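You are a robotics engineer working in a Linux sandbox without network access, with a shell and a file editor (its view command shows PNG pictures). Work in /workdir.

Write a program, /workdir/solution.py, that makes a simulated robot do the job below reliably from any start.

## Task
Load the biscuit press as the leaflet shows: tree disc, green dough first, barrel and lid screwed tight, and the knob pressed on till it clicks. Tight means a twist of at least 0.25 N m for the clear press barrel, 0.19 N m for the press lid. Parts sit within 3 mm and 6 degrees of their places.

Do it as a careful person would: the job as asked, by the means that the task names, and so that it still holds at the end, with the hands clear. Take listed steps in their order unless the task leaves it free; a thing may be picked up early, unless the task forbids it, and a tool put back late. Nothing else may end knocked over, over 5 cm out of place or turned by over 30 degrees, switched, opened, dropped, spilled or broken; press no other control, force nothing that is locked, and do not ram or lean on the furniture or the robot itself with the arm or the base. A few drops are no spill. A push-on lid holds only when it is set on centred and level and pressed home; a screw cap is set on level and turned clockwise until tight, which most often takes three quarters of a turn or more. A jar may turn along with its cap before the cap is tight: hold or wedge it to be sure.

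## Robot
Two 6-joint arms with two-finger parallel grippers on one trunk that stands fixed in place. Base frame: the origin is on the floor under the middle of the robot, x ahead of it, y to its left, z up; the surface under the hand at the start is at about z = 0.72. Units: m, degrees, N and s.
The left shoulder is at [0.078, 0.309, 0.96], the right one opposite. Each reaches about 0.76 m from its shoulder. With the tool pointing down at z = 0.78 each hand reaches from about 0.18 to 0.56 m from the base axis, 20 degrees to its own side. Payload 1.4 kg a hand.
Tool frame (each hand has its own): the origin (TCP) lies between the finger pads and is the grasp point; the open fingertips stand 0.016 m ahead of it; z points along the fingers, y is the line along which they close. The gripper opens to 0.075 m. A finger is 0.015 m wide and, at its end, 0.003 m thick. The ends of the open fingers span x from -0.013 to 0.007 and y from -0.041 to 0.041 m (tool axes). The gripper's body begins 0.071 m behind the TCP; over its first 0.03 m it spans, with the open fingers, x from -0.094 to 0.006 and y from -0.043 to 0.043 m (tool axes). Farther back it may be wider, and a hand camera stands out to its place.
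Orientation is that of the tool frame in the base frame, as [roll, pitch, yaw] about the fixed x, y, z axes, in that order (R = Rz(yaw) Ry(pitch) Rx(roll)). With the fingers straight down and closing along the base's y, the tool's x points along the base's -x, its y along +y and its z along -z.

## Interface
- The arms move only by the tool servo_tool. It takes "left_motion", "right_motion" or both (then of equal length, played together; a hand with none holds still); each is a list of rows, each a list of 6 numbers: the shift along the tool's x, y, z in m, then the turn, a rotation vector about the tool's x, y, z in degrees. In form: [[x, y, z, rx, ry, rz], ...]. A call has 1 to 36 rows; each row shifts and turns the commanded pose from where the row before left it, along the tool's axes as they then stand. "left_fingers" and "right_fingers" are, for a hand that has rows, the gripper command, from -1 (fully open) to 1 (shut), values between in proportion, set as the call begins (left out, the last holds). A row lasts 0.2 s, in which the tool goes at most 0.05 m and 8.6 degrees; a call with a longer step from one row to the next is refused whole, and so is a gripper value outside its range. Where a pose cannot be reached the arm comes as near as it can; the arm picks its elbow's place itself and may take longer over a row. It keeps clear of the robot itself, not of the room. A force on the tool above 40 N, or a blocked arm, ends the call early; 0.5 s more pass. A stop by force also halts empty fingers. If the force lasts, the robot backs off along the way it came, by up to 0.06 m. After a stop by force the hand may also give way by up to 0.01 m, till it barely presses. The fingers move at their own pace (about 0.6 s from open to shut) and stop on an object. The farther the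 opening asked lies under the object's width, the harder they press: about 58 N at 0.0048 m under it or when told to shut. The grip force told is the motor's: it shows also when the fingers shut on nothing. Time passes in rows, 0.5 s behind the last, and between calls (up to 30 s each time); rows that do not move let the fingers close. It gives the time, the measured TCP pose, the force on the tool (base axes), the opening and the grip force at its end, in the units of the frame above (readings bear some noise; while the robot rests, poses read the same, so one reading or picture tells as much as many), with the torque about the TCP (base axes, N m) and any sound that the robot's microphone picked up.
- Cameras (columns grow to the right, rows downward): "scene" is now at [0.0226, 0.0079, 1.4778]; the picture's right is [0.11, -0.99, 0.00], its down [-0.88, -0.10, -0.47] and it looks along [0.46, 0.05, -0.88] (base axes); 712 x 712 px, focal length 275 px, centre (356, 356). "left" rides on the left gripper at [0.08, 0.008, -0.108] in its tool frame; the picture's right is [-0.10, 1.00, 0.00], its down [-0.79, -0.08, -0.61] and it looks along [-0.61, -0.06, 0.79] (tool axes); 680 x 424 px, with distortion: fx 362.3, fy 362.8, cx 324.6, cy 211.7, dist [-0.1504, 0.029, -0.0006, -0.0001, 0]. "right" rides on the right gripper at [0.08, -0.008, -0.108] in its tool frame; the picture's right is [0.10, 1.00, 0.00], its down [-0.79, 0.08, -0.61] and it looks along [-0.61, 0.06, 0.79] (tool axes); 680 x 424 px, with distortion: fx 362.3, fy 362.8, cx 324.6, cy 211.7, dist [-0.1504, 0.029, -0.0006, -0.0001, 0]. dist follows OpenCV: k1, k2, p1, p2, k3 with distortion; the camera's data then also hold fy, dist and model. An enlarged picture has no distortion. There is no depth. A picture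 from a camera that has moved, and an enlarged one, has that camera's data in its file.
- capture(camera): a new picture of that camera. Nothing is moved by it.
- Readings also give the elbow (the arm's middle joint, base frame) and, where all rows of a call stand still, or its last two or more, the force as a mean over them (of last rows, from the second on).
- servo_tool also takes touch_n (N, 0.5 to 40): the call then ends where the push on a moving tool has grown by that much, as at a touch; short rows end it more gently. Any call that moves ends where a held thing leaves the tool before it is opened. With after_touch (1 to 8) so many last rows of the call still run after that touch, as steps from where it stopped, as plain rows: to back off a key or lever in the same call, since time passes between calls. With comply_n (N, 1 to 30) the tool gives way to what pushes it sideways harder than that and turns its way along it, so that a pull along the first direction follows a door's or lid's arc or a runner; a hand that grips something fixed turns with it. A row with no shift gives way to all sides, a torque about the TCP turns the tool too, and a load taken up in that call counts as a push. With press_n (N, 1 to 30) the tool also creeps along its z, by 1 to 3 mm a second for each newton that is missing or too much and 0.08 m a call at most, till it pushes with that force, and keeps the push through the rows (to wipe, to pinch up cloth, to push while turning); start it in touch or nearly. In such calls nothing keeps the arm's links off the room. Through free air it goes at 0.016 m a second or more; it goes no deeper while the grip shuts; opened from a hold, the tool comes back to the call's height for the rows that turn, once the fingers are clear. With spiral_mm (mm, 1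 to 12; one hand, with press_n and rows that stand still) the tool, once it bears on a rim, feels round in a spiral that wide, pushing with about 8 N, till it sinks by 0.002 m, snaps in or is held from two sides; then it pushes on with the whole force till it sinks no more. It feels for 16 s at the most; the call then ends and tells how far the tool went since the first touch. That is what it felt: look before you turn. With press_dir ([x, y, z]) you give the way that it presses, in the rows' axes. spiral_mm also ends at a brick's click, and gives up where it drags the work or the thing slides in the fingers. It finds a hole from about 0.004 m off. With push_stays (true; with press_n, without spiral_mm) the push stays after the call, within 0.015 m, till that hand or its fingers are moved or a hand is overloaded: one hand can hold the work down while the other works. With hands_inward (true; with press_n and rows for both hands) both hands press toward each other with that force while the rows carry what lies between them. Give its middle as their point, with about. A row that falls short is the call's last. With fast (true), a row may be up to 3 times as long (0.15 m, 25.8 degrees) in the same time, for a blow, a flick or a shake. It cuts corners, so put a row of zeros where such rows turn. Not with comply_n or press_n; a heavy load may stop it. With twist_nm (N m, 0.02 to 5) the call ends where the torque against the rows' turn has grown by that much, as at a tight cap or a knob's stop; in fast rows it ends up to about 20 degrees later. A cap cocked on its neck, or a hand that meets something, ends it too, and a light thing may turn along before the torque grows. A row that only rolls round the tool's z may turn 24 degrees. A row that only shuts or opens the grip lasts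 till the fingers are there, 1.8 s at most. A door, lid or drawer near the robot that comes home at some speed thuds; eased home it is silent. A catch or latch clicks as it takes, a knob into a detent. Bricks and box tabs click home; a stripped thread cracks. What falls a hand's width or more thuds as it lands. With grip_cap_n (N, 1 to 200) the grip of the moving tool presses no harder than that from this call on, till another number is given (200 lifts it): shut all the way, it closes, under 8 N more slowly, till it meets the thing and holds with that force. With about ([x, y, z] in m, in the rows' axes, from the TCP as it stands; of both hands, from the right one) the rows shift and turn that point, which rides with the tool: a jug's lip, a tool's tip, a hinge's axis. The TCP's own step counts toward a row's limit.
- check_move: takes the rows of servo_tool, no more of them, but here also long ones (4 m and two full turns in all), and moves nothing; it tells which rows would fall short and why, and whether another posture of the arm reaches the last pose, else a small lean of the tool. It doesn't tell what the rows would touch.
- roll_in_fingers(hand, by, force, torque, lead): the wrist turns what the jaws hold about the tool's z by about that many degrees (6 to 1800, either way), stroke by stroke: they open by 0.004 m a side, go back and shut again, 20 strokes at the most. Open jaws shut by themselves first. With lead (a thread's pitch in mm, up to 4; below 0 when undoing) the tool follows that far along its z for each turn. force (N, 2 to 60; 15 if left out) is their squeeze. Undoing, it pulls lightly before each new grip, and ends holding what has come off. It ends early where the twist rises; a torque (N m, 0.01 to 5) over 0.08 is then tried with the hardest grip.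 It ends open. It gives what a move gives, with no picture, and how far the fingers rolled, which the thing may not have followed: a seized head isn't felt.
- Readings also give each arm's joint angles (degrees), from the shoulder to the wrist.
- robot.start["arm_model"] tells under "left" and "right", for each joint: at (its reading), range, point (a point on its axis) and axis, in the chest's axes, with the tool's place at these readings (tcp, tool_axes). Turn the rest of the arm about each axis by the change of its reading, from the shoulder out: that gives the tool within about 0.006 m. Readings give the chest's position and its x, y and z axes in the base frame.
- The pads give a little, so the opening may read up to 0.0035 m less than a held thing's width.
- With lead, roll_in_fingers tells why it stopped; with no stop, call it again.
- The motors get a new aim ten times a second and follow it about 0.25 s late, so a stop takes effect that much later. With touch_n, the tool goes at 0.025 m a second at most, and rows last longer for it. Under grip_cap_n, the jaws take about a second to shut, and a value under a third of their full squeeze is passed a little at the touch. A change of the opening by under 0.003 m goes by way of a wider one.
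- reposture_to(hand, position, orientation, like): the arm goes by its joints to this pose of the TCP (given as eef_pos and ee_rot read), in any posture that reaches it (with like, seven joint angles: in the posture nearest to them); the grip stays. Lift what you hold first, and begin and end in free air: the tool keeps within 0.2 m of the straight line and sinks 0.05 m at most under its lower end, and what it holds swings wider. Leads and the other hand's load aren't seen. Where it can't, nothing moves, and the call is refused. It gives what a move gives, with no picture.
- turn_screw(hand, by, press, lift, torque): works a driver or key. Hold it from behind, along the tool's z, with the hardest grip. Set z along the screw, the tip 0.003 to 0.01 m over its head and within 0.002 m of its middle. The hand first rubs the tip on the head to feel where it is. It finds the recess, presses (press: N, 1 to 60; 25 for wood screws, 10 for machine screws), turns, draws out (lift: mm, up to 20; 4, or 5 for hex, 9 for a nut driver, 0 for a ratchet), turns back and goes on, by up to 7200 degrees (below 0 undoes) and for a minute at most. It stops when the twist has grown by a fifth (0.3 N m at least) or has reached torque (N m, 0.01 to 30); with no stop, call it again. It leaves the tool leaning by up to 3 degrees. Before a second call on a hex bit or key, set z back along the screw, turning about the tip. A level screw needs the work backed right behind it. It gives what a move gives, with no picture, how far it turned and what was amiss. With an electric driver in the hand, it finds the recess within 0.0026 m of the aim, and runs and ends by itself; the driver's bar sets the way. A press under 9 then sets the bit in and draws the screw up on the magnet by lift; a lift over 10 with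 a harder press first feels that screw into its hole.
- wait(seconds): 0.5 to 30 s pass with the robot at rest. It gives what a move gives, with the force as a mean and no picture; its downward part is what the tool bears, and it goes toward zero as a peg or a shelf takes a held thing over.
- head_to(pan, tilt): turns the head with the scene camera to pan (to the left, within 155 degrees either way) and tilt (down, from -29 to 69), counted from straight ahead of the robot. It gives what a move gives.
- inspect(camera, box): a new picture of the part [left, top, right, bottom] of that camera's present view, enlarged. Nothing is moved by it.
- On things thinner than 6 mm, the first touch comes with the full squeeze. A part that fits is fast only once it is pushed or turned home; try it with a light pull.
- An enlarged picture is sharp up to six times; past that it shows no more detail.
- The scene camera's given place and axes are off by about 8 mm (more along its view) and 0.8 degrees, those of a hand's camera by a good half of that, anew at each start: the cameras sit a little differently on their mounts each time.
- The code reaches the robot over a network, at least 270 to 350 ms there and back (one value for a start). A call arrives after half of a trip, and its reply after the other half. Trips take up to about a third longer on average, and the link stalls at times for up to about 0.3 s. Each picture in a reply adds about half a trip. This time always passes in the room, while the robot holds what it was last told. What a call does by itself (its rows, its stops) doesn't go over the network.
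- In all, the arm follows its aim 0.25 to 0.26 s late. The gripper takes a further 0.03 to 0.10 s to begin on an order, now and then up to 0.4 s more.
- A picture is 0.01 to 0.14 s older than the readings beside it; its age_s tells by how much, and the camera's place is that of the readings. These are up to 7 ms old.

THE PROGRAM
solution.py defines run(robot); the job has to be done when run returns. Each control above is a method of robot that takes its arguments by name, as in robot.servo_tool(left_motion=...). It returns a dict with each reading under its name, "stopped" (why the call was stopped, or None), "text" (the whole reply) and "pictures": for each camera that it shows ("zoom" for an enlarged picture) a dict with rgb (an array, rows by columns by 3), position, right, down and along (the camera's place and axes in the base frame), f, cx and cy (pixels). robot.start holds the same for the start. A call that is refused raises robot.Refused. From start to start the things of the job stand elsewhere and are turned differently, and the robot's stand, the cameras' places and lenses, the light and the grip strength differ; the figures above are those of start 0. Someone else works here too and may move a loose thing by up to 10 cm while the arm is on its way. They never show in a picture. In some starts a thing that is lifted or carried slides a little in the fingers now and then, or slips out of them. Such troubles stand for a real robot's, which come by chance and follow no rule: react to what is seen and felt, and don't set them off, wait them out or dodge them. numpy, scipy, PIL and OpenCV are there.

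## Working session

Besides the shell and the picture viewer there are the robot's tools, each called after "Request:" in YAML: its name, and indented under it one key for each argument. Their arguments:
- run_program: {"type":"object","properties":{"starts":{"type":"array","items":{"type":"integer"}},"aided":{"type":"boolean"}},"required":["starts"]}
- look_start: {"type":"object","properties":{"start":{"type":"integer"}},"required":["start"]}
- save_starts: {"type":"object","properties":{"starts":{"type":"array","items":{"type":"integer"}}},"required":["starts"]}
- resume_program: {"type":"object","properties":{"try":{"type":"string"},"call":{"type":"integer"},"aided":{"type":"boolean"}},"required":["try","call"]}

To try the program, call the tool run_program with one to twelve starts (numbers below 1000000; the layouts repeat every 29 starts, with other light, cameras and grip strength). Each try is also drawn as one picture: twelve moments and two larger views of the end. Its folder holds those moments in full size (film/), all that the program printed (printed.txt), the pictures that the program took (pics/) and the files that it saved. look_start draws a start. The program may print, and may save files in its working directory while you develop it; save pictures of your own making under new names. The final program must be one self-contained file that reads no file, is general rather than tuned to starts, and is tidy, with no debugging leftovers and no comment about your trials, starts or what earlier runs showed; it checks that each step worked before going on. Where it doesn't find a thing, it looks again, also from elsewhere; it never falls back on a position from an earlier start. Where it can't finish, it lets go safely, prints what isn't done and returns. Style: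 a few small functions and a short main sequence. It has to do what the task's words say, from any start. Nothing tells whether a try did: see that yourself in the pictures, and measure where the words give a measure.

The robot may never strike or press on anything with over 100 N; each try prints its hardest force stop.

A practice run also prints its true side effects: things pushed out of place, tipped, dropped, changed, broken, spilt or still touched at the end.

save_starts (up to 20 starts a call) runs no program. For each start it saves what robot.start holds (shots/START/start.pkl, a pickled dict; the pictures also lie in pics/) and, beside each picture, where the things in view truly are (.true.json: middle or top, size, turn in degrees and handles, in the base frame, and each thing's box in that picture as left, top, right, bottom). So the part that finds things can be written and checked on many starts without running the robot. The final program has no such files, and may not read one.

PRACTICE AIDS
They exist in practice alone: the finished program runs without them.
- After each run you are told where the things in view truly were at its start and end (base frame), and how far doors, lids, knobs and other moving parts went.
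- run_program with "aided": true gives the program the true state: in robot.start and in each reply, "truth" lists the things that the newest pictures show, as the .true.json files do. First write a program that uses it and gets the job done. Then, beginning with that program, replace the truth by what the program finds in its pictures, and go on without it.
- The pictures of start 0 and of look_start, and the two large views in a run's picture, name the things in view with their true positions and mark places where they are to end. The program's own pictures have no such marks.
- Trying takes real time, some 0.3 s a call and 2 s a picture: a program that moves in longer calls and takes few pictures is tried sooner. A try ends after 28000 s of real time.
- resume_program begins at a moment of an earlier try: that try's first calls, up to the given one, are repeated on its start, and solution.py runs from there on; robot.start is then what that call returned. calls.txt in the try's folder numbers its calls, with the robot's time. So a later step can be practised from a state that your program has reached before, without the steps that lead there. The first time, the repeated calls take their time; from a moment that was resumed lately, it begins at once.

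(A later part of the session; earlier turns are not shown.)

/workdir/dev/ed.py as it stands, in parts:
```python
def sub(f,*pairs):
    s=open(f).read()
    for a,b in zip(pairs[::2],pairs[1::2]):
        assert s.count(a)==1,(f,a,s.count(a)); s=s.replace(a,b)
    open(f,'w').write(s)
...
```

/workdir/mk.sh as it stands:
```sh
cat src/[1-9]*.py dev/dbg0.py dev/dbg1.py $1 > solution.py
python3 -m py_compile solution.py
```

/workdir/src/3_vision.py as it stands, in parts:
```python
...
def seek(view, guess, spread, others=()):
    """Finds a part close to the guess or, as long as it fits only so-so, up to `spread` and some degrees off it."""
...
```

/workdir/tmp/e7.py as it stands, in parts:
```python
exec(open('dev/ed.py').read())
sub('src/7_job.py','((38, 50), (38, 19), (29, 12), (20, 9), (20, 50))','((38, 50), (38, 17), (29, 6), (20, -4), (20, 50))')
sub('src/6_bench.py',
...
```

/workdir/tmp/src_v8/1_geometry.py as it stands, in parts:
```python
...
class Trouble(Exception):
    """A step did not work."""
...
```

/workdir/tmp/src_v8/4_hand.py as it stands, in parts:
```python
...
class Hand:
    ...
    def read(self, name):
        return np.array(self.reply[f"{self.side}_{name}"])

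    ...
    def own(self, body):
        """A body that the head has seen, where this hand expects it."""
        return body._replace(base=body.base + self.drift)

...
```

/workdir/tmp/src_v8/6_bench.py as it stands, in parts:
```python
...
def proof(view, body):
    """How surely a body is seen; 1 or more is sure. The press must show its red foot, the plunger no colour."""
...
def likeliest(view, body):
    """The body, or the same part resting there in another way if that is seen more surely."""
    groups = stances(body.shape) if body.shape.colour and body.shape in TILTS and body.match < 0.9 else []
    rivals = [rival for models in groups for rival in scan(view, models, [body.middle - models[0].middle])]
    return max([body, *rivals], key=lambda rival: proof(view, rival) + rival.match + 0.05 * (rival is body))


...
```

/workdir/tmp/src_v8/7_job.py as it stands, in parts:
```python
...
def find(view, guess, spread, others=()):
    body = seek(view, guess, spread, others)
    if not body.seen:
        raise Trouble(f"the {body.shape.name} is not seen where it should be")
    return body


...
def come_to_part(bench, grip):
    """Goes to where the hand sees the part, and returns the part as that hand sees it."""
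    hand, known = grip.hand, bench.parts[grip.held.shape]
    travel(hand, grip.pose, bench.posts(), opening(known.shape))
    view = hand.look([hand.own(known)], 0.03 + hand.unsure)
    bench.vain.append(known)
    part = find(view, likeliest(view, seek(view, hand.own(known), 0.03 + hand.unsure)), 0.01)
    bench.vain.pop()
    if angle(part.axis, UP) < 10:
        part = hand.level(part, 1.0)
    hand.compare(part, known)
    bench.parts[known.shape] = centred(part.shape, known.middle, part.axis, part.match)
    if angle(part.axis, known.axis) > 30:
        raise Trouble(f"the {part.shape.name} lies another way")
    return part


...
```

```bash
cd /workdir && cat > tmp/e.py <<'E'
exec(open('dev/ed.py').read())
sub('src/7_job.py','''    bench.vain.append(known)
    part = find(view, likeliest(view, seek(view, hand.own(known), 0.03 + hand.unsure)), 0.01)
    bench.vain.pop()
''','''    part = seek(view, likeliest(view, seek(view, hand.own(known), 0.03 + hand.unsure)), 0.01)
    if not part.seen or proof(view, part) < 0.95:
        bench.vain.append(known)
        raise Trouble(f"the {part.shape.name} is not where it seemed to be")
''')
E
python3 tmp/e.py; sh lg2.sh 057_start149 309 352 200; sh lg2.sh 057_start161 248 275 260; cat src/4_hand.py src/5_plan.py
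```

```text
#310 r [370.7 105.3 861.3] F[-2 -2 -1] w34.7 g55 |green [372, 109, 842] y151.0 t0
#311 r [371.1 105.2 861.5] F[-1 0 1] w74.7 g0 f-1.0 |green [372, 108, 754] y151.0 t0
see@312 press [373. 105.2 721.7] a[0.2 -0.1] m0.91 d [0.1 0.1 0.4]
DOUGH 0.37
#314 r [349.4 91.1 915.4] F[-2 -4 -1] w74.7 g0 
!! a pose is out of reach
#316 r [390. -386.2 1005.7] F[-2 0 0] w74.7 g0 f-1.0 
#318 r [318.4 -509.5 1005.1] F[2 -1 2] w74.7 g0 f-1.0 
#320 r [316.5 -509.4 971.] F[1 -1 1] w74.7 g0 
view1@326
view2@329
#331 l [311.3 195.3 978.4] F[1 0 0] w75.0 g0 
#334 l [313.1 512.9 970.8] F[-1 -3 -1] w75.0 g0 f-1.0 
view3@334
#336 l [456.6 348.8 982.2] F[-4 0 -1] w75.0 g0 
#339 l [315.9 515.8 968.4] F[2 2 1] w75.0 g0 f-1.0 
view4@339
#341 r [307.2 -194.9 977.2] F[0 1 0] w74.7 g0 
#344 r [312.4 -506.3 969.9] F[-3 2 -1] w74.7 g0 f-1.0 
view5@344
#346 r [423.8 -342.5 1010.4] F[0 1 0] w74.7 g0 
#348 r [456.3 -347.2 980.5] F[-5 0 -2] w74.7 g0 
#351 r [316.4 -509.3 1009.5] F[2 -1 1] w74.7 g0 f-1.0 
#248 l [321. 519. 969.9] F[0 0 -1] w74.7 g0 
survey@251 cream153 plunger144 lid144 knob139 star150 heart140 foot138
#252 left hand would fall short: row 1 (row 1: the arm would meet the robot's body; short by 0.035 m and 12.0 degrees; no clear posture reaches the last pose from here; it does with the tool turned by [-5.
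#253 left hand would fall short: row 1 (row 1: the arm would meet the robot's body; short by 0.059 m and 8.0 degrees; no clear posture reaches the last pose from here; it does with the tool turned by [-16.
#254 left hand would fall short: row 1 (row 1: the arm would meet the robot's body; short by 0.058 m and 24.0 degrees; no clear posture reaches the last pose from here; it does with the tool turned by [2.0
#255 left hand would fall short: row 1 (row 1: the arm would meet the robot's body; short by 0.069 m and 11.0 degrees; no clear posture reaches the last pose from here; it does with the tool turned by [-21
GRIP l 25 s-39
GRIP l 25 s50
GRIP r 65 s-inf
== fetch cream
#258 l [224.1 323.8 801.] F[1 -1 1] w66.6 g0 f-0.7 
see@259 cream [196.1 319.5 720.9] a[-0.5 1.2] m0.94 d [-6.3 1.2 -4.3]
see@259 cream [196.5 320.4 720.9] a[1.1 0.4] m0.95 d [0.5 0.9 -0.1]
drift [-26.7 -5.8 5.2] -> [-32.5 -4.6 0.9] offs [0. 0. 0. 3.1 -0.1 1.4]
GRIP l 25 s51
#262 l [211.1 309.1 844.1] F[2 0 0] w66.6 g0 
#263 left hand would fall short: row 4, 5 (row 4: the arm would meet the robot's body; short by 0.011 m and 0.0 degrees; no clear posture reaches the last pose from here; it does with the tool turned by [-
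#264 l [211.2 308.7 810.6] F[0 1 1] w66.6 g0 left hand out of reach, approached as far as the arm can: row 4 (row 4: the arm would meet the robot's body; short by 0.012 m and 0.0 degrees) 
see@265 cream [199.1 318.8 721.9] a[0.8 0.1] m0.98 d [2.4 -0.8 1.]
#267 l [213.3 309. 784.7] F[1 0 1] w66.6 g0 
#269 l [212.4 308.8 754.1] F[0 0 1] w66.6 g0 
#270 l [212.4 309.7 753.7] F[0 -1 0] w34.4 g55 f1.0 |cream [212, 321, 737] y-97.0 t0
== set_down 
#272 l [366.9 217.9 848.] F[-2 1 1] w34.4 g54 |cream [366, 225, 831] y-75.0 t2
#274 l [364.3 218.4 777.3] F[0 1 1] w34.4 g54 |cream [363, 226, 761] y-74.0 t2
see@275 cream [349.4 224.2 746.3] a[-0.6 -0.4] m1.00 d [-0.1 -0.1 -0.1]
# ---------------------------------------------------------------- an arm

WIDEST = 0.075
JOINT_RANGES = np.array([(-148, 62), (-88, 118), (30, 165), (-88, 88), (8, 172), (-118, 118)])
FRICTION = np.array([0.3, 0.75, 0.55, 0.4, 0.35, 0.35])  # degrees by which friction lets a joint trail its aim
STIFFNESS = np.radians([80, 80, 80, 10, 10, 10])         # N m per degree
MISREAD = np.array([0.2, 0.2, 0.2, 3.0, 3.0, 3.0])       # degrees by which a joint's reading may be off
FINGERTIP = np.array([(-6, 0, 16), (7, 0, 16)]) * MM     # its corners in the tool frame
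FINGER_EDGES = [((7, 2.75, 14.5), (7, 7.5, -12)), ((7, 7.5, -12), (7.2, 14.8, -30)), ((5, 0.26, 16), (-6, 0.26, 16)),
                ((6.5, 0.8, 15.5), (6.5, 1.7, 15.5)), ((-6, 0.26, 16), (-30.5, 0.68, -15))]   # mm, y from the pad


def forward(sign, q):
    """The tool pose of the left (sign 1) or right arm; the joints' axes; the TCP's way per radian of each."""
    axes = [(0, 0, -sign), (0, 1, 0), (0, 1, 0), (0, 1, 0), (0, 0, sign), (-sign, 0, 0)]
    links = [(0.02, 0, 0), (0, 0, 0.264), (0.245, 0, 0.06), (0.074, 0, 0), (0, 0, 0), (0.1663, 0, -0.044)]
    p, R, hinges = np.array([0.06, 0.3 * sign, 0.96]), np.eye(3), []
    for axis, link, degrees in zip(np.array(axes), links, q - [0, 0, 90, 0, 90, 0]):
        hinges.append((p, R @ axis))
        R = R @ turn(axis * degrees)
        p = p + R @ link
    places, axes = np.array(hinges).transpose(1, 0, 2)
    return (p, R @ turn([0, 90, 0])), axes, np.cross(axes, p - places)


def joints(sign, p, R):
    """The joint angles for one or many tool poses; NaN when out of reach."""
    wrist = p - R @ [0.044, 0, 0.1663] - [0.06, 0.3 * sign, 0.96]
    swivel = np.arctan2(wrist[..., 1], wrist[..., 0])
    local = Rotation.from_rotvec(-swivel[..., None] * UP) * Rotation.from_matrix(R @ turn([0, -90, 0]))
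    pitch, yaw, roll = local.as_euler("YZX").T
    x, z = norm(wrist[..., :2]) - 0.02 - 0.074 * np.cos(pitch), wrist[..., 2] + 0.074 * np.sin(pitch)
    upper, lower = 0.264, np.hypot(0.245, 0.06)
    with np.errstate(invalid="ignore"):
        bend = np.arccos((x * x + z * z - upper ** 2 - lower ** 2) / (2 * upper * lower))
    shoulder = np.arctan2(x, z) - np.arctan2(lower * np.sin(bend), upper + lower * np.cos(bend))
    elbow = bend + np.arctan2(0.06, 0.245)
    return np.degrees([-sign * swivel, shoulder, elbow, pitch - shoulder - elbow + np.pi / 2,
                       sign * yaw + np.pi / 2, -sign * roll]).T


def fit_fingers(view, width):
    """The camera's pose in the tool frame, from how it sees the fingers, and the share of their edges that fits."""
    ends = np.array(FINGER_EDGES) * MM + [0, width / 2, 0]
    start, end = np.concatenate([ends, ends * [1, -1, 1]]).transpose(1, 0, 2)
    points = np.concatenate([start + (end - start) * share for share in np.linspace(0.05, 0.95, 12)])
    normals = unit(np.cross(np.tile(end - start, (12, 1)), points - view.eye))
    contour = points, normals, np.full(len(points), OUTLINE)
    shifts = grid([0.012, 0.014, 0.024], [MM, MM, 2 * MM]) @ view.R.T
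    view.eye = view.eye - shifts[agreement(view, contour, shifts, None, 2.5).argmax()]
    for reach in (7, 5, 3, 2, 2):
        shift, twist, match = snap(view, contour, view.eye, reach, (0.02, 0.2), np.zeros(3))
        view.eye, view.R = view.eye - shift, turn(-twist) @ view.R
    return (view.eye, view.R), match


class Hand:
    """An arm with its gripper and camera. Its angles are the readings plus offsets that the camera finds."""

    def __init__(self, robot, side):
        self.robot, self.side, self.sign = robot, side, 1 if side == "left" else -1
        self.reply, self.lens = robot.start, robot.capture(camera=side)["pictures"][side]
        (p, R), (eye, axes) = self.reading, camera_pose(self.lens)
        self.mount, self.mount_match = ((eye - p) @ R, R.T @ axes), 0.0   # the camera's pose in the tool frame
        self.offsets, self.doubt = np.zeros(6), np.diag(MISREAD ** 2)     # true less read angles; their covariance
        self.aim, self.trail = self.angles, FRICTION   # the commanded angles; how far each joint lags behind them
        self.drift, self.unsure = np.zeros(3), 0.03    # where it sees things less where the head does; how far off
        self.bound, self.failed = [], []               # the orientation it last set out for; those that led to trouble
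        self.held = None                               # the part in the fingers, in the tool frame

    def read(self, name):
        return np.array(self.reply[f"{self.side}_{name}"])

    @property
    def reading(self):
        return self.read("eef_pos"), Rotation.from_euler("xyz", self.read("ee_rot"), degrees=True).as_matrix()

    @property
    def angles(self):
        return joints(self.sign, *self.reading) + self.offsets

    @property
    def pose(self):
        return self.pose_at(self.angles)

    @property
    def width(self):
        return float(self.read("gripper_width"))

    @property
    def load(self):
        return self.held.carried(self.pose)

    def pose_at(self, q):
        return forward(self.sign, q)[0]

    def leeway(self, q):
        """The degrees left to the nearest joint limit."""
        low, high = JOINT_RANGES.T + self.offsets
        return np.nan_to_num(np.minimum(q - low, high - q).min(-1), nan=-90)

    def outward(self, point):
        """The level way from the shoulder to a point."""
        return flat(point - [0.06, 0.3 * self.sign, 0])

    def line(self, start, end, step):
        return [joints(self.sign, *pose) for pose in between(start, end, step)]

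    def follow(self, path, width=None):
        """Leads the aim through a list of joint angles."""
        if not np.isfinite(path).all():
            raise Trouble("a pose is out of reach")
        poses = [self.pose_at(self.aim - self.offsets)]
        for q in path:
            poses += between(poses[-1], self.pose_at(q - self.offsets), 0.048, 8.4)
        rows = [row(start, end) for start, end in zip(poses, poses[1:])]
        fingers = {} if width is None else {self.side + "_fingers": max(1 - 2 * float(width) / WIDEST, -1.0)}
        for k in range(0, len(rows), 36):
            motion = {self.side + "_motion": rows[k:k + 36]}
            verdict = self.robot.check_move(**motion)["text"] if len(rows) > 2 else ""
            if any(float(m) > 0.015 or float(d) > 5 for m, d in re.findall(r"by ([\d.]+) m and ([\d.]+) deg", verdict)):
                raise Trouble("a pose is out of reach")
            self.reply = self.robot.servo_tool(**motion, **fingers)
            if self.reply["stopped"]:
                self.aim = self.angles
                raise Trouble(f"the {self.side} arm was stopped")
            self.aim = joints(self.sign, *poses[:k + 37][-1]) + self.offsets
        if self.held and width is None and not self.grips(self.held.shape):
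            raise Trouble(f"the {self.held.shape.name} has slipped")

    def meets_robot(self, pose):
        """Whether the arm would be held back by the robot's body at a pose, or a little nearer to the body."""
        q = joints(self.sign, pose[0] - [0.004, 0, 0], pose[1])
        rows = [row(self.pose_at(self.aim - self.offsets), self.pose_at(q - self.offsets))]
        verdict = self.robot.check_move(**{self.side + "_motion": rows})["text"]
        return "body" in verdict and "another posture" not in verdict

    def fingers(self, width):
        self.follow([self.aim], width)

    def solve(self, pose):
        q = joints(self.sign, *pose)
        if self.leeway(q) < -4:
            raise Trouble("a pose is out of reach")
        return q

    def go(self, pose, step=0.02, push=0.0):
        """Moves the aim in a line. With push, it ends so that the soft joints bear down with that many N."""
        q = self.solve(pose)
        q = q - push * forward(self.sign, q)[2][:, 2] / STIFFNESS
        self.follow(self.line(self.pose_at(self.aim), self.pose_at(q), step))

    def nudge(self, pose, step=0.008, free=True):
        """A straight move that leads each joint, from the outset, by as much as its friction makes it trail."""
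        before, gap, q = self.angles, self.aim - self.angles, self.solve(pose)
        way = np.clip((q - before) / (0.7 * FRICTION), -1, 1)
        lead = np.clip(gap + way * np.maximum(self.trail - np.sign(way) * gap, 0), -1.3 * self.trail, 1.3 * self.trail)
        start = before + 0.2 * gap + 0.8 * lead
        self.follow([start, *self.line(self.pose_at(start), self.pose_at(q + lead), step)])
        if free:
            self.learn(np.sign(way) * ((self.angles - before) * way > 0.25))

    def learn(self, way):
        """After a free move in which the joints last turned that way: corrects what is known of aim and friction."""
        gap = np.clip(self.aim - self.angles, -2 * self.trail, 2 * self.trail)
        surplus = way * gap - abs(way) * self.trail
        self.aim = self.angles + gap - 0.25 * way * surplus
        self.trail = np.clip(self.trail + 0.1 * surplus, 0.5 * FRICTION, 2 * FRICTION)

    def settle(self, pose, within, tries, point=(0, 0, 0), step=0.008):
        """Nudges till a point of the tool frame is within so many mm (x, y, z) of its goal, or something resists."""
        for _ in range(tries):
            p, R = self.pose
            if norm((pose[0] - p + (pose[1] - R) @ point) / within) < MM and norm(turn_of(R.T @ pose[1])) < 1.5:
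                break
            self.nudge(pose, step)
            if self.read("force")[2] > 18:
                break

    def zoom(self, points, margin):
        """An enlarged picture of points that are given in the tool frame."""
        v, lens = (points - self.mount[0]) @ self.mount[1], self.lens
        depth, size = np.maximum(v[:, 2:], 0.05), np.array(lens["rgb"].shape[1::-1])
        xy = np.concatenate([(v[:, :2] + k * margin) / depth for k in (-1, 1)])
        uv = xy * (1 + lens["dist"][0] * np.minimum(norm(xy)[:, None] ** 2, 1)) * lens["f"] + [lens["cx"], lens["cy"]]
        low, high = np.clip([uv.min(0), uv.max(0)], 0, size)
        half = size / 2 * max(*((high - low) / size), 0.17)
        middle = np.clip((low + high) / 2, half, size - half)
        box = [int(x) for x in (*(middle - half), *(middle + half))]
        return self.robot.inspect(camera=self.side, box=box)["pictures"]["zoom"]

    def look(self, bodies, margin):
        """A view that takes in the bodies and a margin around them."""
        (p, R), camera = self.pose, chain(self.pose, self.mount)
        points = np.concatenate([body.contour(camera[0], 8 * MM)[0] for body in bodies])
        return View(self.zoom((points - p) @ R, margin), camera, (p, R, self.width))

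    def calibrate(self):
        """Finds where the camera truly sits, unless that is known already."""
        if self.mount_match < 0.8:
            view = View(self.zoom(np.zeros((1, 3)), 0.042), self.mount)
            self.mount, self.mount_match = max(fit_fingers(view, self.width), (self.mount, self.mount_match),
                                               key=lambda fitted: fitted[1])

    def own(self, body):
        """A body that the head has seen, where this hand expects it."""
        return body._replace(base=body.base + self.drift)

    def level(self, seen, blur):
        """Learns the offsets from an upright body whose tilt was measured to `blur` degrees; returns it as now seen."""
        pose, axes, _ = forward(self.sign, self.angles)
        H, P = axes[:, :2].T, self.doubt + np.diag((0.08 * MISREAD) ** 2)
        tilt, weight = turn_of(swing(seen.axis, UP))[:2], np.linalg.inv(H @ P @ H.T + np.eye(2) * blur ** 2)
        gain = P @ H.T @ weight * (seen.match > 0.55) / max(tilt @ weight @ tilt / 16, 1)
        self.offsets, self.aim, self.doubt = self.offsets + gain @ tilt, self.aim + gain @ tilt, P - gain @ H @ P
        return seen.seen_from(pose).carried(self.pose)

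    def compare(self, seen, known):
        """Learns the drift from a body that hand and head have both seen, unless it has been moved in between."""
        change, limit = seen.middle - self.own(known).middle, 0.028 + self.unsure
        if norm(change) > limit:
            self.drift = self.drift + unit(change) * 0.008
            raise Trouble(f"the {seen.shape.name} is not where it was")
        self.drift, self.unsure = self.drift + change, 0.0

    def grips(self, shape):
        return abs(self.width + 2 * MM - FITS[shape].width) < 4 * MM


# ---------------------------------------------------------------- planning

PAD = np.array([0.001, 0.0, 0.012])       # the point between the pads through which a gripped part's axis runs
INLAND = 0.36                             # from this x on, a carried part is well over the table
THREADS = {BARREL: 0.0045, LID: 0.0045}   # how much higher a part sits before it is screwed down
LEANS = {BARREL: 15, PLUNGER: 30}         # the most that the tool may lean as it puts a part in, if not 45
ROBOT = np.array([(-10, 0, 0.86, 10.16), (0.06, 0.3, 1, 0.05), (0.06, -0.3, 1, 0.05)])   # trunk and shoulders as posts

# The fingertips' height on a part, its width there, its height in the press, and its height as it enters.
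Fit = namedtuple("Fit", "tips width seat mouth")
FITS = {shape: Fit(*np.array(mm) * MM) for shape, mm in {
    FOOT: (13, 57, 0, 0), DISC: (-4, 47, 13.5, 25.8), BARREL: (74, 48, 16.7, 25.8), GREEN_ROLL: (20, 37, 16, 114.3),
    CREAM_ROLL: (20, 37, 50, 114.3), PLUNGER: (48, 12, 84, 114.3), LID: (3.5, 56, 105.2, 177.6),
    KNOB: (8, 38, 165.5, 177.6)}.items()}


def opening(shape):
    return min(FITS[shape].width + 0.03, WIDEST)


def hand_hull(width):
    """Balls (x, y, z, radius) in the tool frame that stand for the fingers, gripper, wrist and camera."""
    levels = [(16, -6, 4.5, -3), (3, -16, 4, 1), (-10, -27, 6, 2), (-35, -46, 14, 4), (-64, -70, 26, 6)]
    fingers = [(x, side * (width / MM / 2 + y), z, r) for z, back, y, r in levels
               for x in np.linspace(back, 7, 3) for side in (-1, 0, 1)]
    boxes = [((-44, 0, -85), (45, 45, 12), 10), ((-44, 0, -150), (12, 12, 35), 24), ((88, 0, -120), (9, 16, 9), 19),
             ((35, 0, -135), (25, 1, 1), 15)]
    balls = [np.c_[grid(half, half) + middle, np.full(27, r)] for middle, half, r in boxes]
    return np.concatenate([fingers, *balls]) * MM


def balls_of(body):
    """Balls (x, y, z, radius) that cover a body."""
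    heights = np.linspace(0, body.shape.height, 2 + int(body.shape.height / 0.025))
    return np.array([(*body.at(z), body.shape.radius_at(z)) for z in heights])


def posts_of(body):
    """Upright cylinders (x, y, top, radius) that cover a body."""
    posts = balls_of(body)
    posts[:, 2] += posts[:, 3] * norm(flat(body.axis))
    posts[:-1, 2] = np.maximum(posts[:-1, 2], posts[1:, 2])
    return posts


def clearance(p, R, hull, posts):
    """For each tool pose: how far the hull stays from the posts, and how far above the table."""
    points = p[:, None] + hull[:, :3] @ R.transpose(0, 2, 1)
    beside = np.hypot(points[..., :1] - posts[:, 0], points[..., 1:2] - posts[:, 1]) - posts[:, 3]
    apart = np.maximum(beside, points[..., 2:] - posts[:, 2]).min(2, initial=1.0)
    return (apart - hull[:, 3]).min(1), (points[..., 2] - hull[:, 3]).min(1) - TABLE


def gripped(shape, lean):
    """A part in the tool frame, gripped with the tool leaning against its axis."""
    axis = UP @ facing(0, lean)
    corner = 0.0065 * abs(axis[0]) + 0.004 * abs(axis[2])
    height = min(FITS[shape].tips + corner, shape.height - 0.003 - corner if abs(lean) > 70 else 1)
    return Body(shape, PAD - axis * height, axis)


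def pose_for(held, place, R):
    """The tool pose nearest to orientation R that brings a held part to a place."""
    R = swing(R @ held.axis, place.axis) @ R
    return place.base - R @ held.base, R


def lookout(hand, p, R, sight):
    """Draws tool positions back till the camera has the point `sight` well in its picture."""
    eye, along = p + R @ hand.mount[0], R @ hand.mount[1][:, 2]
    ahead, steepest = unit(flat(along)), np.minimum(np.arcsin(-along[..., 2]) + np.radians(21), 1.5)
    short = (eye - sight)[..., 2] / np.tan(steepest) - ((sight - eye) * ahead).sum(-1)
    return p - ahead * np.clip(short, 0, 0.16)[..., None]


def approach(hand, held, place, rise, sight, posts, aside=0.0):
    """The best side from which to come down on a place: its score, and the pose from which to look first.

    A part in the hand would hide the sight, so that pose may lie aside."""
    R = turn(np.arange(0, 360, 10)[:, None] * place.axis) @ swing(held.axis, place.axis)
    p = place.base - R @ held.base
    first = lookout(hand, p + UP * (rise + 0.015 + (0 if aside else 2.5 * hand.unsure)), R, sight) + R[..., 1] * aside
    stops = [p, p + UP * rise / 2, p + UP * rise, (p + UP * rise + first) / 2, first]
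    q = np.array([joints(hand.sign, stop + hand.drift, R) for stop in stops])
    score, free, bent = np.full(len(R), -np.inf), hand.leeway(q).min(0), q[..., 2].min(0)
    ok, hull = (free > 2) & (bent > 40), hand_hull(opening(held.shape))
    if ok.any():
        apart, above = np.min([clearance(stop[ok], R[ok], hull, posts) for stop in stops], 0)
        for stop in stops[3:] if aside else []:
            apart = np.minimum(apart, clearance(stop[ok], R[ok], balls_of(held), posts)[0])
        room = np.minimum(apart, 6 * above) / MM
        ease = np.minimum(free, 20) + np.minimum(bent, 60) - abs(q[0, :, 5]) / 10 - abs(q[0, :, 4] - 90) / 5
        ease -= 400 * np.maximum(INLAND - first[:, 0], 0) if aside else 0
        ease -= 150 * abs(R[:, 2, 1]) + 16 * sum(norm(turn_of(R @ failed.T)) < 30 for failed in hand.failed) ** 1.5
        score[ok] = np.where(room < 6, room - 30, np.minimum(room, 12) + (np.minimum(room, 30) + ease[ok]) / 4)
    return score.max(), (first[score.argmax()] + hand.drift, R[score.argmax()])


def delivery(hand, held, place, posts):
    """The approach for a part that is held."""
    sight = np.r_[place.base[:2], TABLE]
    return max((approach(hand, held, place, 0.015, sight, posts, aside) for aside in (-0.06, 0.06)),
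               key=lambda option: option[0])


def raised(hand, pose, height):
    """Joint angles for the pose lifted to at least that height, and drawn in or out as far as the reach asks."""
    p = np.r_[pose[0][:2], max(pose[0][2], height)]
    q = joints(hand.sign, p - np.outer(sorted(np.arange(-0.1, 0.3, 0.01), key=abs), unit(hand.outward(p))), pose[1])
    return q[np.minimum(hand.leeway(q), 1).argmax()]


def travel(hand, pose, posts, width=None):
    """Goes up, across and down to a pose, as low as the things on the table allow."""
    hand.bound = [pose[1]]
    hull, ways = np.concatenate([hand_hull(WIDEST)] + ([balls_of(hand.held)] if hand.held else [])), []
    tall = posts[:, 2] > TABLE + 0.25
    for height in np.arange(TABLE + 0.05, TABLE + 0.37, 0.02):
        ends = np.array([raised(hand, hand.pose, height), raised(hand, pose, height)])
        if hand.leeway(ends).min() > -2:
            across = np.linspace(*ends, 2 + int(np.ptp(ends, axis=0).max() / (4 if hand.held else 5)))
            p, R = map(np.array, zip(*[hand.pose_at(q) for q in across]))
            room = min(np.min(clearance(p - hand.drift, R, hull, posts[~tall])), 0.03)
            ways.append((room + min(clearance(p - hand.drift, R, hull, posts[tall])[0].min(), 0.005), across))
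    if not ways:
        raise Trouble("no way leads there")
    across = max(ways, key=lambda way: way[0])[1]
    hand.follow([*hand.line(hand.pose, hand.pose_at(across[0]), 0.025), *across], width)
    hand.learn(np.sign(across[-1] - across[0]) * (abs(across[-1] - across[0]) > 2))
    hand.settle(pose, (8, 8, 8), 1, step=0.02)
```

```bash
cd /workdir && sh mk.sh; echo "LIMIT=2600" >> solution.py; awk 'length>120' src/*.py; python3 -c "import solution"
```

```text
(no output)
```

Request:
run_program:
  starts: [149,152,147,203,204,206,208,211,214,217,218,220]
  aided: true

```text
start 149: the program ran to its end; ended at 825 s after 630 calls; force stops 0; side effects: none; picture: runs/058_start149/film.png
truly, at the start (base frame, m): biscuit press foot middle [0.48, -0.143, 0.733], turned -148.0 degrees; tree disc middle [0.66, 0.073, 0.741], turned -135.0 degrees; green dough roll middle [0.594, -0.075, 0.737], turned 109.0 degrees; cream dough roll middle [0.519, 0.049, 0.737], turned 55.0 degrees; press plunger middle [0.499, -0.264, 0.767], turned 116.0 degrees; clear press barrel middle [0.405, -0.027, 0.769], turned -84.0 degrees; press lid middle [0.463, -0.432, 0.728], turned 17.0 degrees; plunger knob middle [0.308, -0.101, 0.733], turned -43.0 degrees; leaflet middle [0.737, -0.403, 0.853], turned -134.0 degrees
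truly, at the end (base frame, m): biscuit press foot middle [0.37, 0.116, 0.733], turned 86.0 degrees; tree disc middle [0.371, 0.116, 0.735], turned 58.0 degrees; green dough roll middle [0.368, 0.115, 0.754], turned 97.0 degrees; cream dough roll middle [0.37, 0.117, 0.788], turned 7.0 degrees; press plunger middle [0.37, 0.116, 0.852], turned 114.0 degrees; clear press barrel middle [0.37, 0.116, 0.786], turned -59.0 degrees; press lid middle [0.37, 0.116, 0.834], turned -126.0 degrees; plunger knob middle [0.37, 0.116, 0.899], turned -37.0 degrees
done

start 152: the program ran to its end; ended at 826 s after 573 calls; force stops 0; side effects: none; picture: runs/058_start152/film.png
truly, at the start (base frame, m): biscuit press foot middle [0.508, -0.095, 0.733], turned -117.0 degrees; tree disc middle [0.388, 0.111, 0.741], turned -110.0 degrees; green dough roll middle [0.5, -0.206, 0.737], turned 25.0 degrees; cream dough roll middle [0.613, -0.107, 0.737], turned 169.0 degrees; press plunger middle [0.5, -0.295, 0.767], turned 157.0 degrees; clear press barrel middle [0.62, -0.47, 0.769], turned -100.0 degrees; press lid middle [0.384, -0.059, 0.728], turned -173.0 degrees; plunger knob middle [0.392, -0.437, 0.733], turned -161.0 degrees; star disc middle [0.361, 0.035, 0.741], turned -110.0 degrees; disc holder middle [0.388, 0.111, 0.73], turned -20.0 degrees; heart disc middle [0.415, 0.186, 0.741], turned -110.0 degrees; dough board middle [0.56, 0.11, 0.724], turned 0.0 degrees
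truly, at the end (base frame, m): biscuit press foot middle [0.393, -0.166, 0.733], turned 120.0 degrees; tree disc middle [0.393, -0.166, 0.735], turned 112.0 degrees; green dough roll middle [0.391, -0.167, 0.754], turned -43.0 degrees; cream dough roll middle [0.392, -0.168, 0.788], turned -166.0 degrees; press plunger middle [0.393, -0.166, 0.852], turned 154.0 degrees; clear press barrel middle [0.393, -0.166, 0.786], turned -32.0 degrees; press lid middle [0.393, -0.166, 0.834], turned -59.0 degrees; plunger knob middle [0.393, -0.166, 0.899], turned -87.0 degrees; heart disc middle [0.415, 0.186, 0.741], turned -110.0 degrees
done

start 147: the program ran to its end; ended at 840 s after 615 calls; force stops 0; side effects: none; picture: runs/058_start147/film.png
truly, at the start (base frame, m): biscuit press foot middle [0.473, 0.039, 0.733], turned 33.0 degrees; tree disc middle [0.508, 0.219, 0.741], turned -89.0 degrees; green dough roll middle [0.385, 0.173, 0.737], turned 141.0 degrees; cream dough roll middle [0.703, -0.068, 0.737], turned 10.0 degrees; press plunger middle [0.57, -0.088, 0.767], turned -177.0 degrees; clear press barrel middle [0.702, 0.193, 0.769], turned 52.0 degrees; press lid middle [0.531, -0.163, 0.728], turned 143.0 degrees; plunger knob middle [0.625, -0.189, 0.733], turned -12.0 degrees; star disc middle [0.51, 0.139, 0.741], turned -89.0 degrees; disc holder middle [0.508, 0.219, 0.73], turned 1.0 degrees; heart disc middle [0.506, 0.299, 0.741], turned -89.0 degrees; dough board middle [0.61, 0.21, 0.724], turned 0.0 degrees
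truly, at the end (base frame, m): biscuit press foot middle [0.321, 0.018, 0.733], turned -92.0 degrees; tree disc middle [0.321, 0.018, 0.735], turned -170.0 degrees; green dough roll middle [0.32, 0.018, 0.754], turned -1.0 degrees; cream dough roll middle [0.323, 0.019, 0.788], turned 69.0 degrees; press plunger middle [0.322, 0.019, 0.852], turned -179.0 degrees; clear press barrel middle [0.321, 0.018, 0.786], turned 119.0 degrees; press lid middle [0.321, 0.018, 0.834], turned -38.0 degrees; plunger knob middle [0.322, 0.019, 0.899], turned 61.0 degrees; heart disc middle [0.506, 0.299, 0.741], turned -89.0 degrees; disc holder middle [0.508, 0.219, 0.73], turned 1.0 degrees
the green dough roll is not where it seemed to be
done

start 203: the program ran to its end; ended at 876 s after 631 calls; force stops 0; side effects: none; picture: runs/058_start203/film.png
truly, at the start (base frame, m): biscuit press foot middle [0.324, -0.14, 0.733], turned 167.0 degrees; tree disc middle [0.372, 0.242, 0.741], turned -126.0 degrees; green dough roll middle [0.544, 0.133, 0.742], turned -103.0 degrees; cream dough roll middle [0.529, 0.413, 0.737], turned -5.0 degrees; press plunger middle [0.479, -0.059, 0.767], turned 107.0 degrees; clear press barrel middle [0.653, 0.164, 0.769], turned -2.0 degrees; press lid middle [0.633, -0.205, 0.728], turned -23.0 degrees; plunger knob middle [0.693, 0.071, 0.733], turned 35.0 degrees; heart disc middle [0.419, 0.307, 0.741], turned -126.0 degrees; disc holder middle [0.372, 0.242, 0.73], turned -36.0 degrees; star disc middle [0.325, 0.177, 0.741], turned -126.0 degrees; dough board middle [0.556, 0.231, 0.724], turned 3.0 degrees
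truly, at the end (base frame, m): biscuit press foot middle [0.318, -0.016, 0.733], turned 92.0 degrees; tree disc middle [0.317, -0.016, 0.735], turned 57.0 degrees; green dough roll middle [0.319, -0.015, 0.754], turned -149.0 degrees; cream dough roll middle [0.319, -0.017, 0.788], turned -139.0 degrees; press plunger middle [0.318, -0.016, 0.852], turned 97.0 degrees; clear press barrel middle [0.318, -0.016, 0.786], turned 9.0 degrees; press lid middle [0.318, -0.016, 0.834], turned 174.0 degrees; plunger knob middle [0.318, -0.016, 0.899], turned -46.0 degrees; heart disc middle [0.419, 0.307, 0.741], turned -126.0 degrees; disc holder middle [0.372, 0.242, 0.73], turned -36.0 degrees; star disc middle [0.325, 0.177, 0.741], turned -126.0 degrees; dough board middle [0.556, 0.231, 0.724], turned 3.0 degrees
the plunger knob is not seen where it should be
done

start 204: the program ran to its end; ended at 783 s after 575 calls; force stops 0; side effects: none; picture: runs/058_start204/film.png
truly, at the start (base frame, m): biscuit press foot middle [0.413, 0.009, 0.733], turned -49.0 degrees; tree disc middle [0.365, 0.343, 0.741], turned -101.0 degrees; green dough roll middle [0.68, 0.175, 0.737], turned -79.0 degrees; cream dough roll middle [0.695, 0.377, 0.737], turned 17.0 degrees; press plunger middle [0.506, 0.097, 0.767], turned 123.0 degrees; clear press barrel middle [0.536, -0.056, 0.769], turned -134.0 degrees; press lid middle [0.47, 0.177, 0.728], turned 81.0 degrees; plunger knob middle [0.274, -0.21, 0.733], turned 170.0 degrees; star disc middle [0.349, 0.265, 0.741], turned -101.0 degrees; disc holder middle [0.365, 0.343, 0.73], turned -11.0 degrees; heart disc middle [0.381, 0.422, 0.741], turned -101.0 degrees; dough board middle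 [0.56, 0.31, 0.724], turned 0.0 degrees
truly, at the end (base frame, m): biscuit press foot middle [0.338, 0.016, 0.733], turned -161.0 degrees; tree disc middle [0.338, 0.016, 0.735], turned 48.0 degrees; green dough roll middle [0.337, 0.017, 0.754], turned 178.0 degrees; cream dough roll middle [0.337, 0.015, 0.788], turned -126.0 degrees; press plunger middle [0.338, 0.017, 0.852], turned 20.0 degrees; clear press barrel middle [0.338, 0.016, 0.786], turned 30.0 degrees; press lid middle [0.338, 0.016, 0.834], turned 150.0 degrees; plunger knob middle [0.338, 0.017, 0.899], turned 171.0 degrees; heart disc middle [0.381, 0.422, 0.741], turned -101.0 degrees; disc holder middle [0.365, 0.343, 0.73], turned -11.0 degrees; star disc middle [0.349, 0.265, 0.741], turned -101.0 degrees; dough board middle [0.56, 0.31, 0.724], turned 0.0 degrees; icing pen pack middle [0.45, -0.84, 0.75], turned -95.0 degrees; sprinkle tin middle [0.36, -0.88, 0.753], turned -90.0 degrees
there is no room to grip the press barrel
done

start 206: the program ran to its end; ended at 787 s after 573 calls; force stops 0; side effects: none; picture: runs/058_start206/film.png
truly, at the start (base frame, m): biscuit press foot middle [0.343, 0.131, 0.733], turned -151.0 degrees; tree disc middle [0.316, 0.344, 0.741], turned -119.0 degrees; green dough roll middle [0.484, 0.151, 0.737], turned 41.0 degrees; cream dough roll middle [0.493, 0.088, 0.737], turned -12.0 degrees; press plunger middle [0.628, 0.193, 0.767], turned 85.0 degrees; clear press barrel middle [0.524, 0.025, 0.769], turned -89.0 degrees; press lid middle [0.581, -0.196, 0.728], turned 151.0 degrees; plunger knob middle [0.451, -0.123, 0.733], turned 80.0 degrees; star disc middle [0.277, 0.274, 0.741], turned -119.0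 degrees; disc holder middle [0.316, 0.344, 0.73], turned -29.0 degrees; dough board middle [0.51, 0.31, 0.724], turned 0.0 degrees; heart disc middle [0.354, 0.415, 0.741], turned -119.0 degrees; icing pen pack middle [0.4, -0.84, 0.75], turned -95.0 degrees; ginger star pack middle [0.495, -0.845, 0.753], turned -86.0 degrees; leaflet middle [0.777, 0.189, 0.853], turned -90.0 degrees
truly, at the end (base frame, m): biscuit press foot middle [0.338, 0.027, 0.733], turned 30.0 degrees; tree disc middle [0.339, 0.027, 0.735], turned -12.0 degrees; green dough roll middle [0.337, 0.026, 0.754], turned -155.0 degrees; cream dough roll middle [0.338, 0.028, 0.788], turned -97.0 degrees; press plunger middle [0.338, 0.027, 0.852], turned -32.0 degrees; clear press barrel middle [0.338, 0.027, 0.786], turned -140.0 degrees; press lid middle [0.338, 0.027, 0.834], turned -37.0 degrees; plunger knob middle [0.338, 0.027, 0.899], turned 112.0 degrees; heart disc middle [0.354, 0.415, 0.741], turned -119.0 degrees; disc holder middle [0.316, 0.344, 0.73], turned -29.0 degrees; star disc middle [0.277, 0.274, 0.741], turned -119.0 degrees; dough board middle [0.51, 0.31, 0.724], turned 0.0 degrees; icing pen pack middle [0.4, -0.84, 0.75], turned -95.0 degrees; sprinkle tin middle [0.31, -0.88, 0.753], turned -90.0 degrees; ginger star pack middle [0.495, -0.845, 0.753], turned -86.0 degrees
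done

start 208: the program ran to its end; ended at 744 s after 536 calls; force stops 0; side effects: none; picture: runs/058_start208/film.png
truly, at the start (base frame, m): biscuit press foot middle [0.576, -0.007, 0.733], turned -17.0 degrees; tree disc middle [0.393, 0.197, 0.741], turned -88.0 degrees; green dough roll middle [0.328, 0.016, 0.737], turned 12.0 degrees; cream dough roll middle [0.449, 0.011, 0.737], turned -118.0 degrees; press plunger middle [0.446, -0.21, 0.767], turned -56.0 degrees; clear press barrel middle [0.343, -0.196, 0.769], turned 33.0 degrees; press lid middle [0.412, -0.376, 0.728], turned 42.0 degrees; plunger knob middle [0.547, -0.114, 0.733], turned 81.0 degrees; star disc middle [0.396, 0.117, 0.741], turned -88.0 degrees; disc holder middle [0.393, 0.197, 0.73], turned 2.0 degrees; heart disc middle [0.391, 0.277, 0.741], turned -88.0 degrees; dough board middle [0.51, 0.16, 0.724], turned 0.0 degrees
truly, at the end (base frame, m): biscuit press foot middle [0.366, -0.096, 0.733], turned -167.0 degrees; tree disc middle [0.366, -0.096, 0.735], turned 150.0 degrees; green dough roll middle [0.364, -0.097, 0.754], turned -67.0 degrees; cream dough roll middle [0.367, -0.097, 0.788], turned -132.0 degrees; press plunger middle [0.366, -0.096, 0.852], turned -68.0 degrees; clear press barrel middle [0.366, -0.096, 0.786], turned 113.0 degrees; press lid middle [0.366, -0.096, 0.834], turned -130.0 degrees; plunger knob middle [0.366, -0.096, 0.899], turned 110.0 degrees; heart disc middle [0.391, 0.277, 0.741], turned -88.0 degrees; disc holder middle [0.393, 0.197, 0.73], turned 2.0 degrees
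done

start 211: the program ran to its end; ended at 775 s after 568 calls; force stops 0; side effects: none; picture: runs/058_start211/film.png
truly, at the start (base frame, m): biscuit press foot middle [0.498, -0.196, 0.733], turned -82.0 degrees; tree disc middle [0.453, 0.2, 0.741], turned -97.0 degrees; green dough roll middle [0.338, 0.013, 0.737], turned -128.0 degrees; cream dough roll middle [0.331, -0.059, 0.737], turned -109.0 degrees; press plunger middle [0.367, -0.166, 0.767], turned -155.0 degrees; clear press barrel middle [0.519, -0.042, 0.769], turned 34.0 degrees; press lid middle [0.651, -0.319, 0.728], turned 132.0 degrees; plunger knob middle [0.4, -0.257, 0.733], turned -6.0 degrees; star disc middle [0.443, 0.121, 0.741], turned -97.0 degrees; disc holder middle [0.453, 0.2, 0.73], turned -7.0 degrees; dough board middle [0.56, 0.16, 0.724], turned 0.0 degrees; heart disc middle [0.464, 0.279, 0.741], turned -97.0 degrees
truly, at the end (base frame, m): biscuit press foot middle [0.318, 0.131, 0.733], turned -154.0 degrees; tree disc middle [0.318, 0.132, 0.735], turned -150.0 degrees; green dough roll middle [0.319, 0.133, 0.754], turned 149.0 degrees; cream dough roll middle [0.319, 0.131, 0.788], turned -178.0 degrees; press plunger middle [0.318, 0.131, 0.852], turned 133.0 degrees; clear press barrel middle [0.318, 0.131, 0.786], turned 142.0 degrees; press lid middle [0.318, 0.131, 0.834], turned -20.0 degrees; plunger knob middle [0.318, 0.131, 0.899], turned 66.0 degrees; heart disc middle [0.462, 0.279, 0.741], turned -97.0 degrees; disc holder middle [0.452, 0.2, 0.73], turned -7.0 degrees
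done

start 214: the program ran to its end; ended at 831 s after 600 calls; force stops 0; side effects: none; picture: runs/058_start214/film.png
truly, at the start (base frame, m): biscuit press foot middle [0.348, -0.154, 0.733], turned 93.0 degrees; tree disc middle [0.365, 0.176, 0.741], turned -66.0 degrees; green dough roll middle [0.623, 0.073, 0.737], turned -51.0 degrees; cream dough roll middle [0.576, 0.271, 0.745], turned 20.0 degrees; press plunger middle [0.631, -0.175, 0.767], turned 131.0 degrees; clear press barrel middle [0.444, -0.155, 0.769], turned -86.0 degrees; press lid middle [0.524, -0.136, 0.728], turned 69.0 degrees; plunger knob middle [0.42, 0.013, 0.733], turned 119.0 degrees; heart disc middle [0.332, 0.249, 0.741], turned -66.0 degrees; disc holder middle [0.365, 0.176, 0.73], turned 24.0 degrees; dough board middle [0.569, 0.243, 0.724], turned 8.0 degrees; star disc middle [0.398, 0.104, 0.741], turned -66.0 degrees
truly, at the end (base frame, m): biscuit press foot middle [0.315, -0.042, 0.733], turned 7.0 degrees; tree disc middle [0.315, -0.041, 0.735], turned -143.0 degrees; green dough roll middle [0.315, -0.041, 0.754], turned -38.0 degrees; cream dough roll middle [0.315, -0.041, 0.788], turned -107.0 degrees; press plunger middle [0.315, -0.042, 0.852], turned 142.0 degrees; clear press barrel middle [0.315, -0.042, 0.786], turned 56.0 degrees; press lid middle [0.315, -0.042, 0.834], turned -112.0 degrees; plunger knob middle [0.315, -0.042, 0.899], turned 126.0 degrees; heart disc middle [0.332, 0.249, 0.741], turned -66.0 degrees; disc holder middle [0.365, 0.176, 0.73], turned 24.0 degrees; dough board middle [0.569, 0.243, 0.724], turned 8.0 degrees
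the right arm was stopped
the left arm was stopped
done

start 217: the program ran to its end; ended at 771 s after 547 calls; force stops 0; side effects: none; picture: runs/058_start217/film.png
truly, at the start (base frame, m): biscuit press foot middle [0.541, 0.042, 0.733], turned 163.0 degrees; tree disc middle [0.4, 0.22, 0.741], turned -58.0 degrees; green dough roll middle [0.712, 0.281, 0.737], turned 55.0 degrees; cream dough roll middle [0.645, -0.044, 0.737], turned 102.0 degrees; press plunger middle [0.535, -0.381, 0.767], turned 96.0 degrees; clear press barrel middle [0.652, -0.173, 0.769], turned 163.0 degrees; press lid middle [0.406, -0.178, 0.728], turned 29.0 degrees; plunger knob middle [0.557, -0.173, 0.733], turned 152.0 degrees; heart disc middle [0.358, 0.288, 0.741], turned -58.0 degrees; disc holder middle [0.4, 0.22, 0.73], turned 32.0 degrees; star disc middle [0.443, 0.152, 0.741], turned -58.0 degrees
truly, at the end (base frame, m): biscuit press foot middle [0.325, 0.017, 0.733], turned 43.0 degrees; tree disc middle [0.325, 0.016, 0.735], turned -168.0 degrees; green dough roll middle [0.325, 0.015, 0.754], turned -80.0 degrees; cream dough roll middle [0.326, 0.017, 0.788], turned 107.0 degrees; press plunger middle [0.325, 0.017, 0.852], turned 114.0 degrees; clear press barrel middle [0.325, 0.017, 0.786], turned -16.0 degrees; press lid middle [0.325, 0.017, 0.834], turned -157.0 degrees; plunger knob middle [0.325, 0.017, 0.899], turned -146.0 degrees; heart disc middle [0.358, 0.288, 0.741], turned -58.0 degrees; disc holder middle [0.4, 0.22, 0.73], turned 32.0 degrees; star disc middle [0.443, 0.152, 0.741], turned -58.0 degrees
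done

start 218: the program ran to its end; ended at 784 s after 588 calls; force stops 0; side effects: none; picture: runs/058_start218/film.png
truly, at the start (base frame, m): biscuit press foot middle [0.48, 0.144, 0.733], turned -148.0 degrees; tree disc middle [0.278, 0.161, 0.741], turned -61.0 degrees; green dough roll middle [0.412, 0.215, 0.737], turned -75.0 degrees; cream dough roll middle [0.213, 0.34, 0.737], turned 154.0 degrees; press plunger middle [0.607, -0.042, 0.767], turned -93.0 degrees; clear press barrel middle [0.426, 0.071, 0.769], turned 51.0 degrees; press lid middle [0.53, 0.265, 0.728], turned -113.0 degrees; plunger knob middle [0.598, 0.184, 0.733], turned -36.0 degrees; heart disc middle [0.24, 0.231, 0.741], turned -61.0 degrees; disc holder middle [0.278, 0.161, 0.73], turned 29.0 degrees; star disc middle [0.317, 0.091, 0.741], turned -61.0 degrees; dough board middle [0.354, 0.368, 0.724], turned 45.0 degrees; leaflet middle [0.623, 0.506, 0.853], turned -47.0 degrees
truly, at the end (base frame, m): biscuit press foot middle [0.373, -0.091, 0.733], turned 53.0 degrees; tree disc middle [0.372, -0.091, 0.735], turned -139.0 degrees; green dough roll middle [0.372, -0.09, 0.754], turned -158.0 degrees; cream dough roll middle [0.373, -0.089, 0.788], turned 115.0 degrees; press plunger middle [0.373, -0.091, 0.852], turned -113.0 degrees; clear press barrel middle [0.373, -0.091, 0.786], turned 99.0 degrees; press lid middle [0.373, -0.091, 0.834], turned -38.0 degrees; plunger knob middle [0.373, -0.091, 0.899], turned -98.0 degrees; dough board middle [0.354, 0.368, 0.724], turned 45.0 degrees; leaflet middle [0.623, 0.506, 0.853], turned -47.0 degrees; heart disc middle [0.24, 0.231, 0.741], turned -61.0 degrees; disc holder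 middle [0.278, 0.161, 0.73], turned 29.0 degrees
done

start 220: the program ran to its end; ended at 676 s after 483 calls; force stops 0; side effects: none; picture: runs/058_start220/film.png
truly, at the start (base frame, m): biscuit press foot middle [0.339, -0.074, 0.733], turned 114.0 degrees; tree disc middle [0.362, 0.112, 0.741], turned -88.0 degrees; green dough roll middle [0.591, 0.33, 0.737], turned -99.0 degrees; cream dough roll middle [0.544, 0.235, 0.745], turned 83.0 degrees; press plunger middle [0.609, -0.127, 0.767], turned -174.0 degrees; clear press barrel middle [0.53, -0.107, 0.769], turned 108.0 degrees; press lid middle [0.486, -0.25, 0.728], turned -139.0 degrees; plunger knob middle [0.469, 0.024, 0.733], turned 121.0 degrees; heart disc middle [0.359, 0.192, 0.741], turned -88.0 degrees; disc holder middle [0.362, 0.112, 0.73], turned 2.0 degrees; star disc middle [0.366, 0.032, 0.741], turned -88.0 degrees; dough board middle [0.534, 0.191, 0.724], turned 24.0 degrees
truly, at the end (base frame, m): biscuit press foot middle [0.325, -0.078, 0.733], turned 12.0 degrees; tree disc middle [0.324, -0.078, 0.735], turned 179.0 degrees; green dough roll middle [0.324, -0.077, 0.754], turned 131.0 degrees; cream dough roll middle [0.323, -0.08, 0.788], turned -24.0 degrees; press plunger middle [0.325, -0.078, 0.852], turned -169.0 degrees; clear press barrel middle [0.325, -0.078, 0.786], turned -156.0 degrees; press lid middle [0.325, -0.078, 0.834], turned 47.0 degrees; plunger knob middle [0.325, -0.078, 0.899], turned 128.0 degrees; heart disc middle [0.359, 0.192, 0.741], turned -88.0 degrees
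done
```

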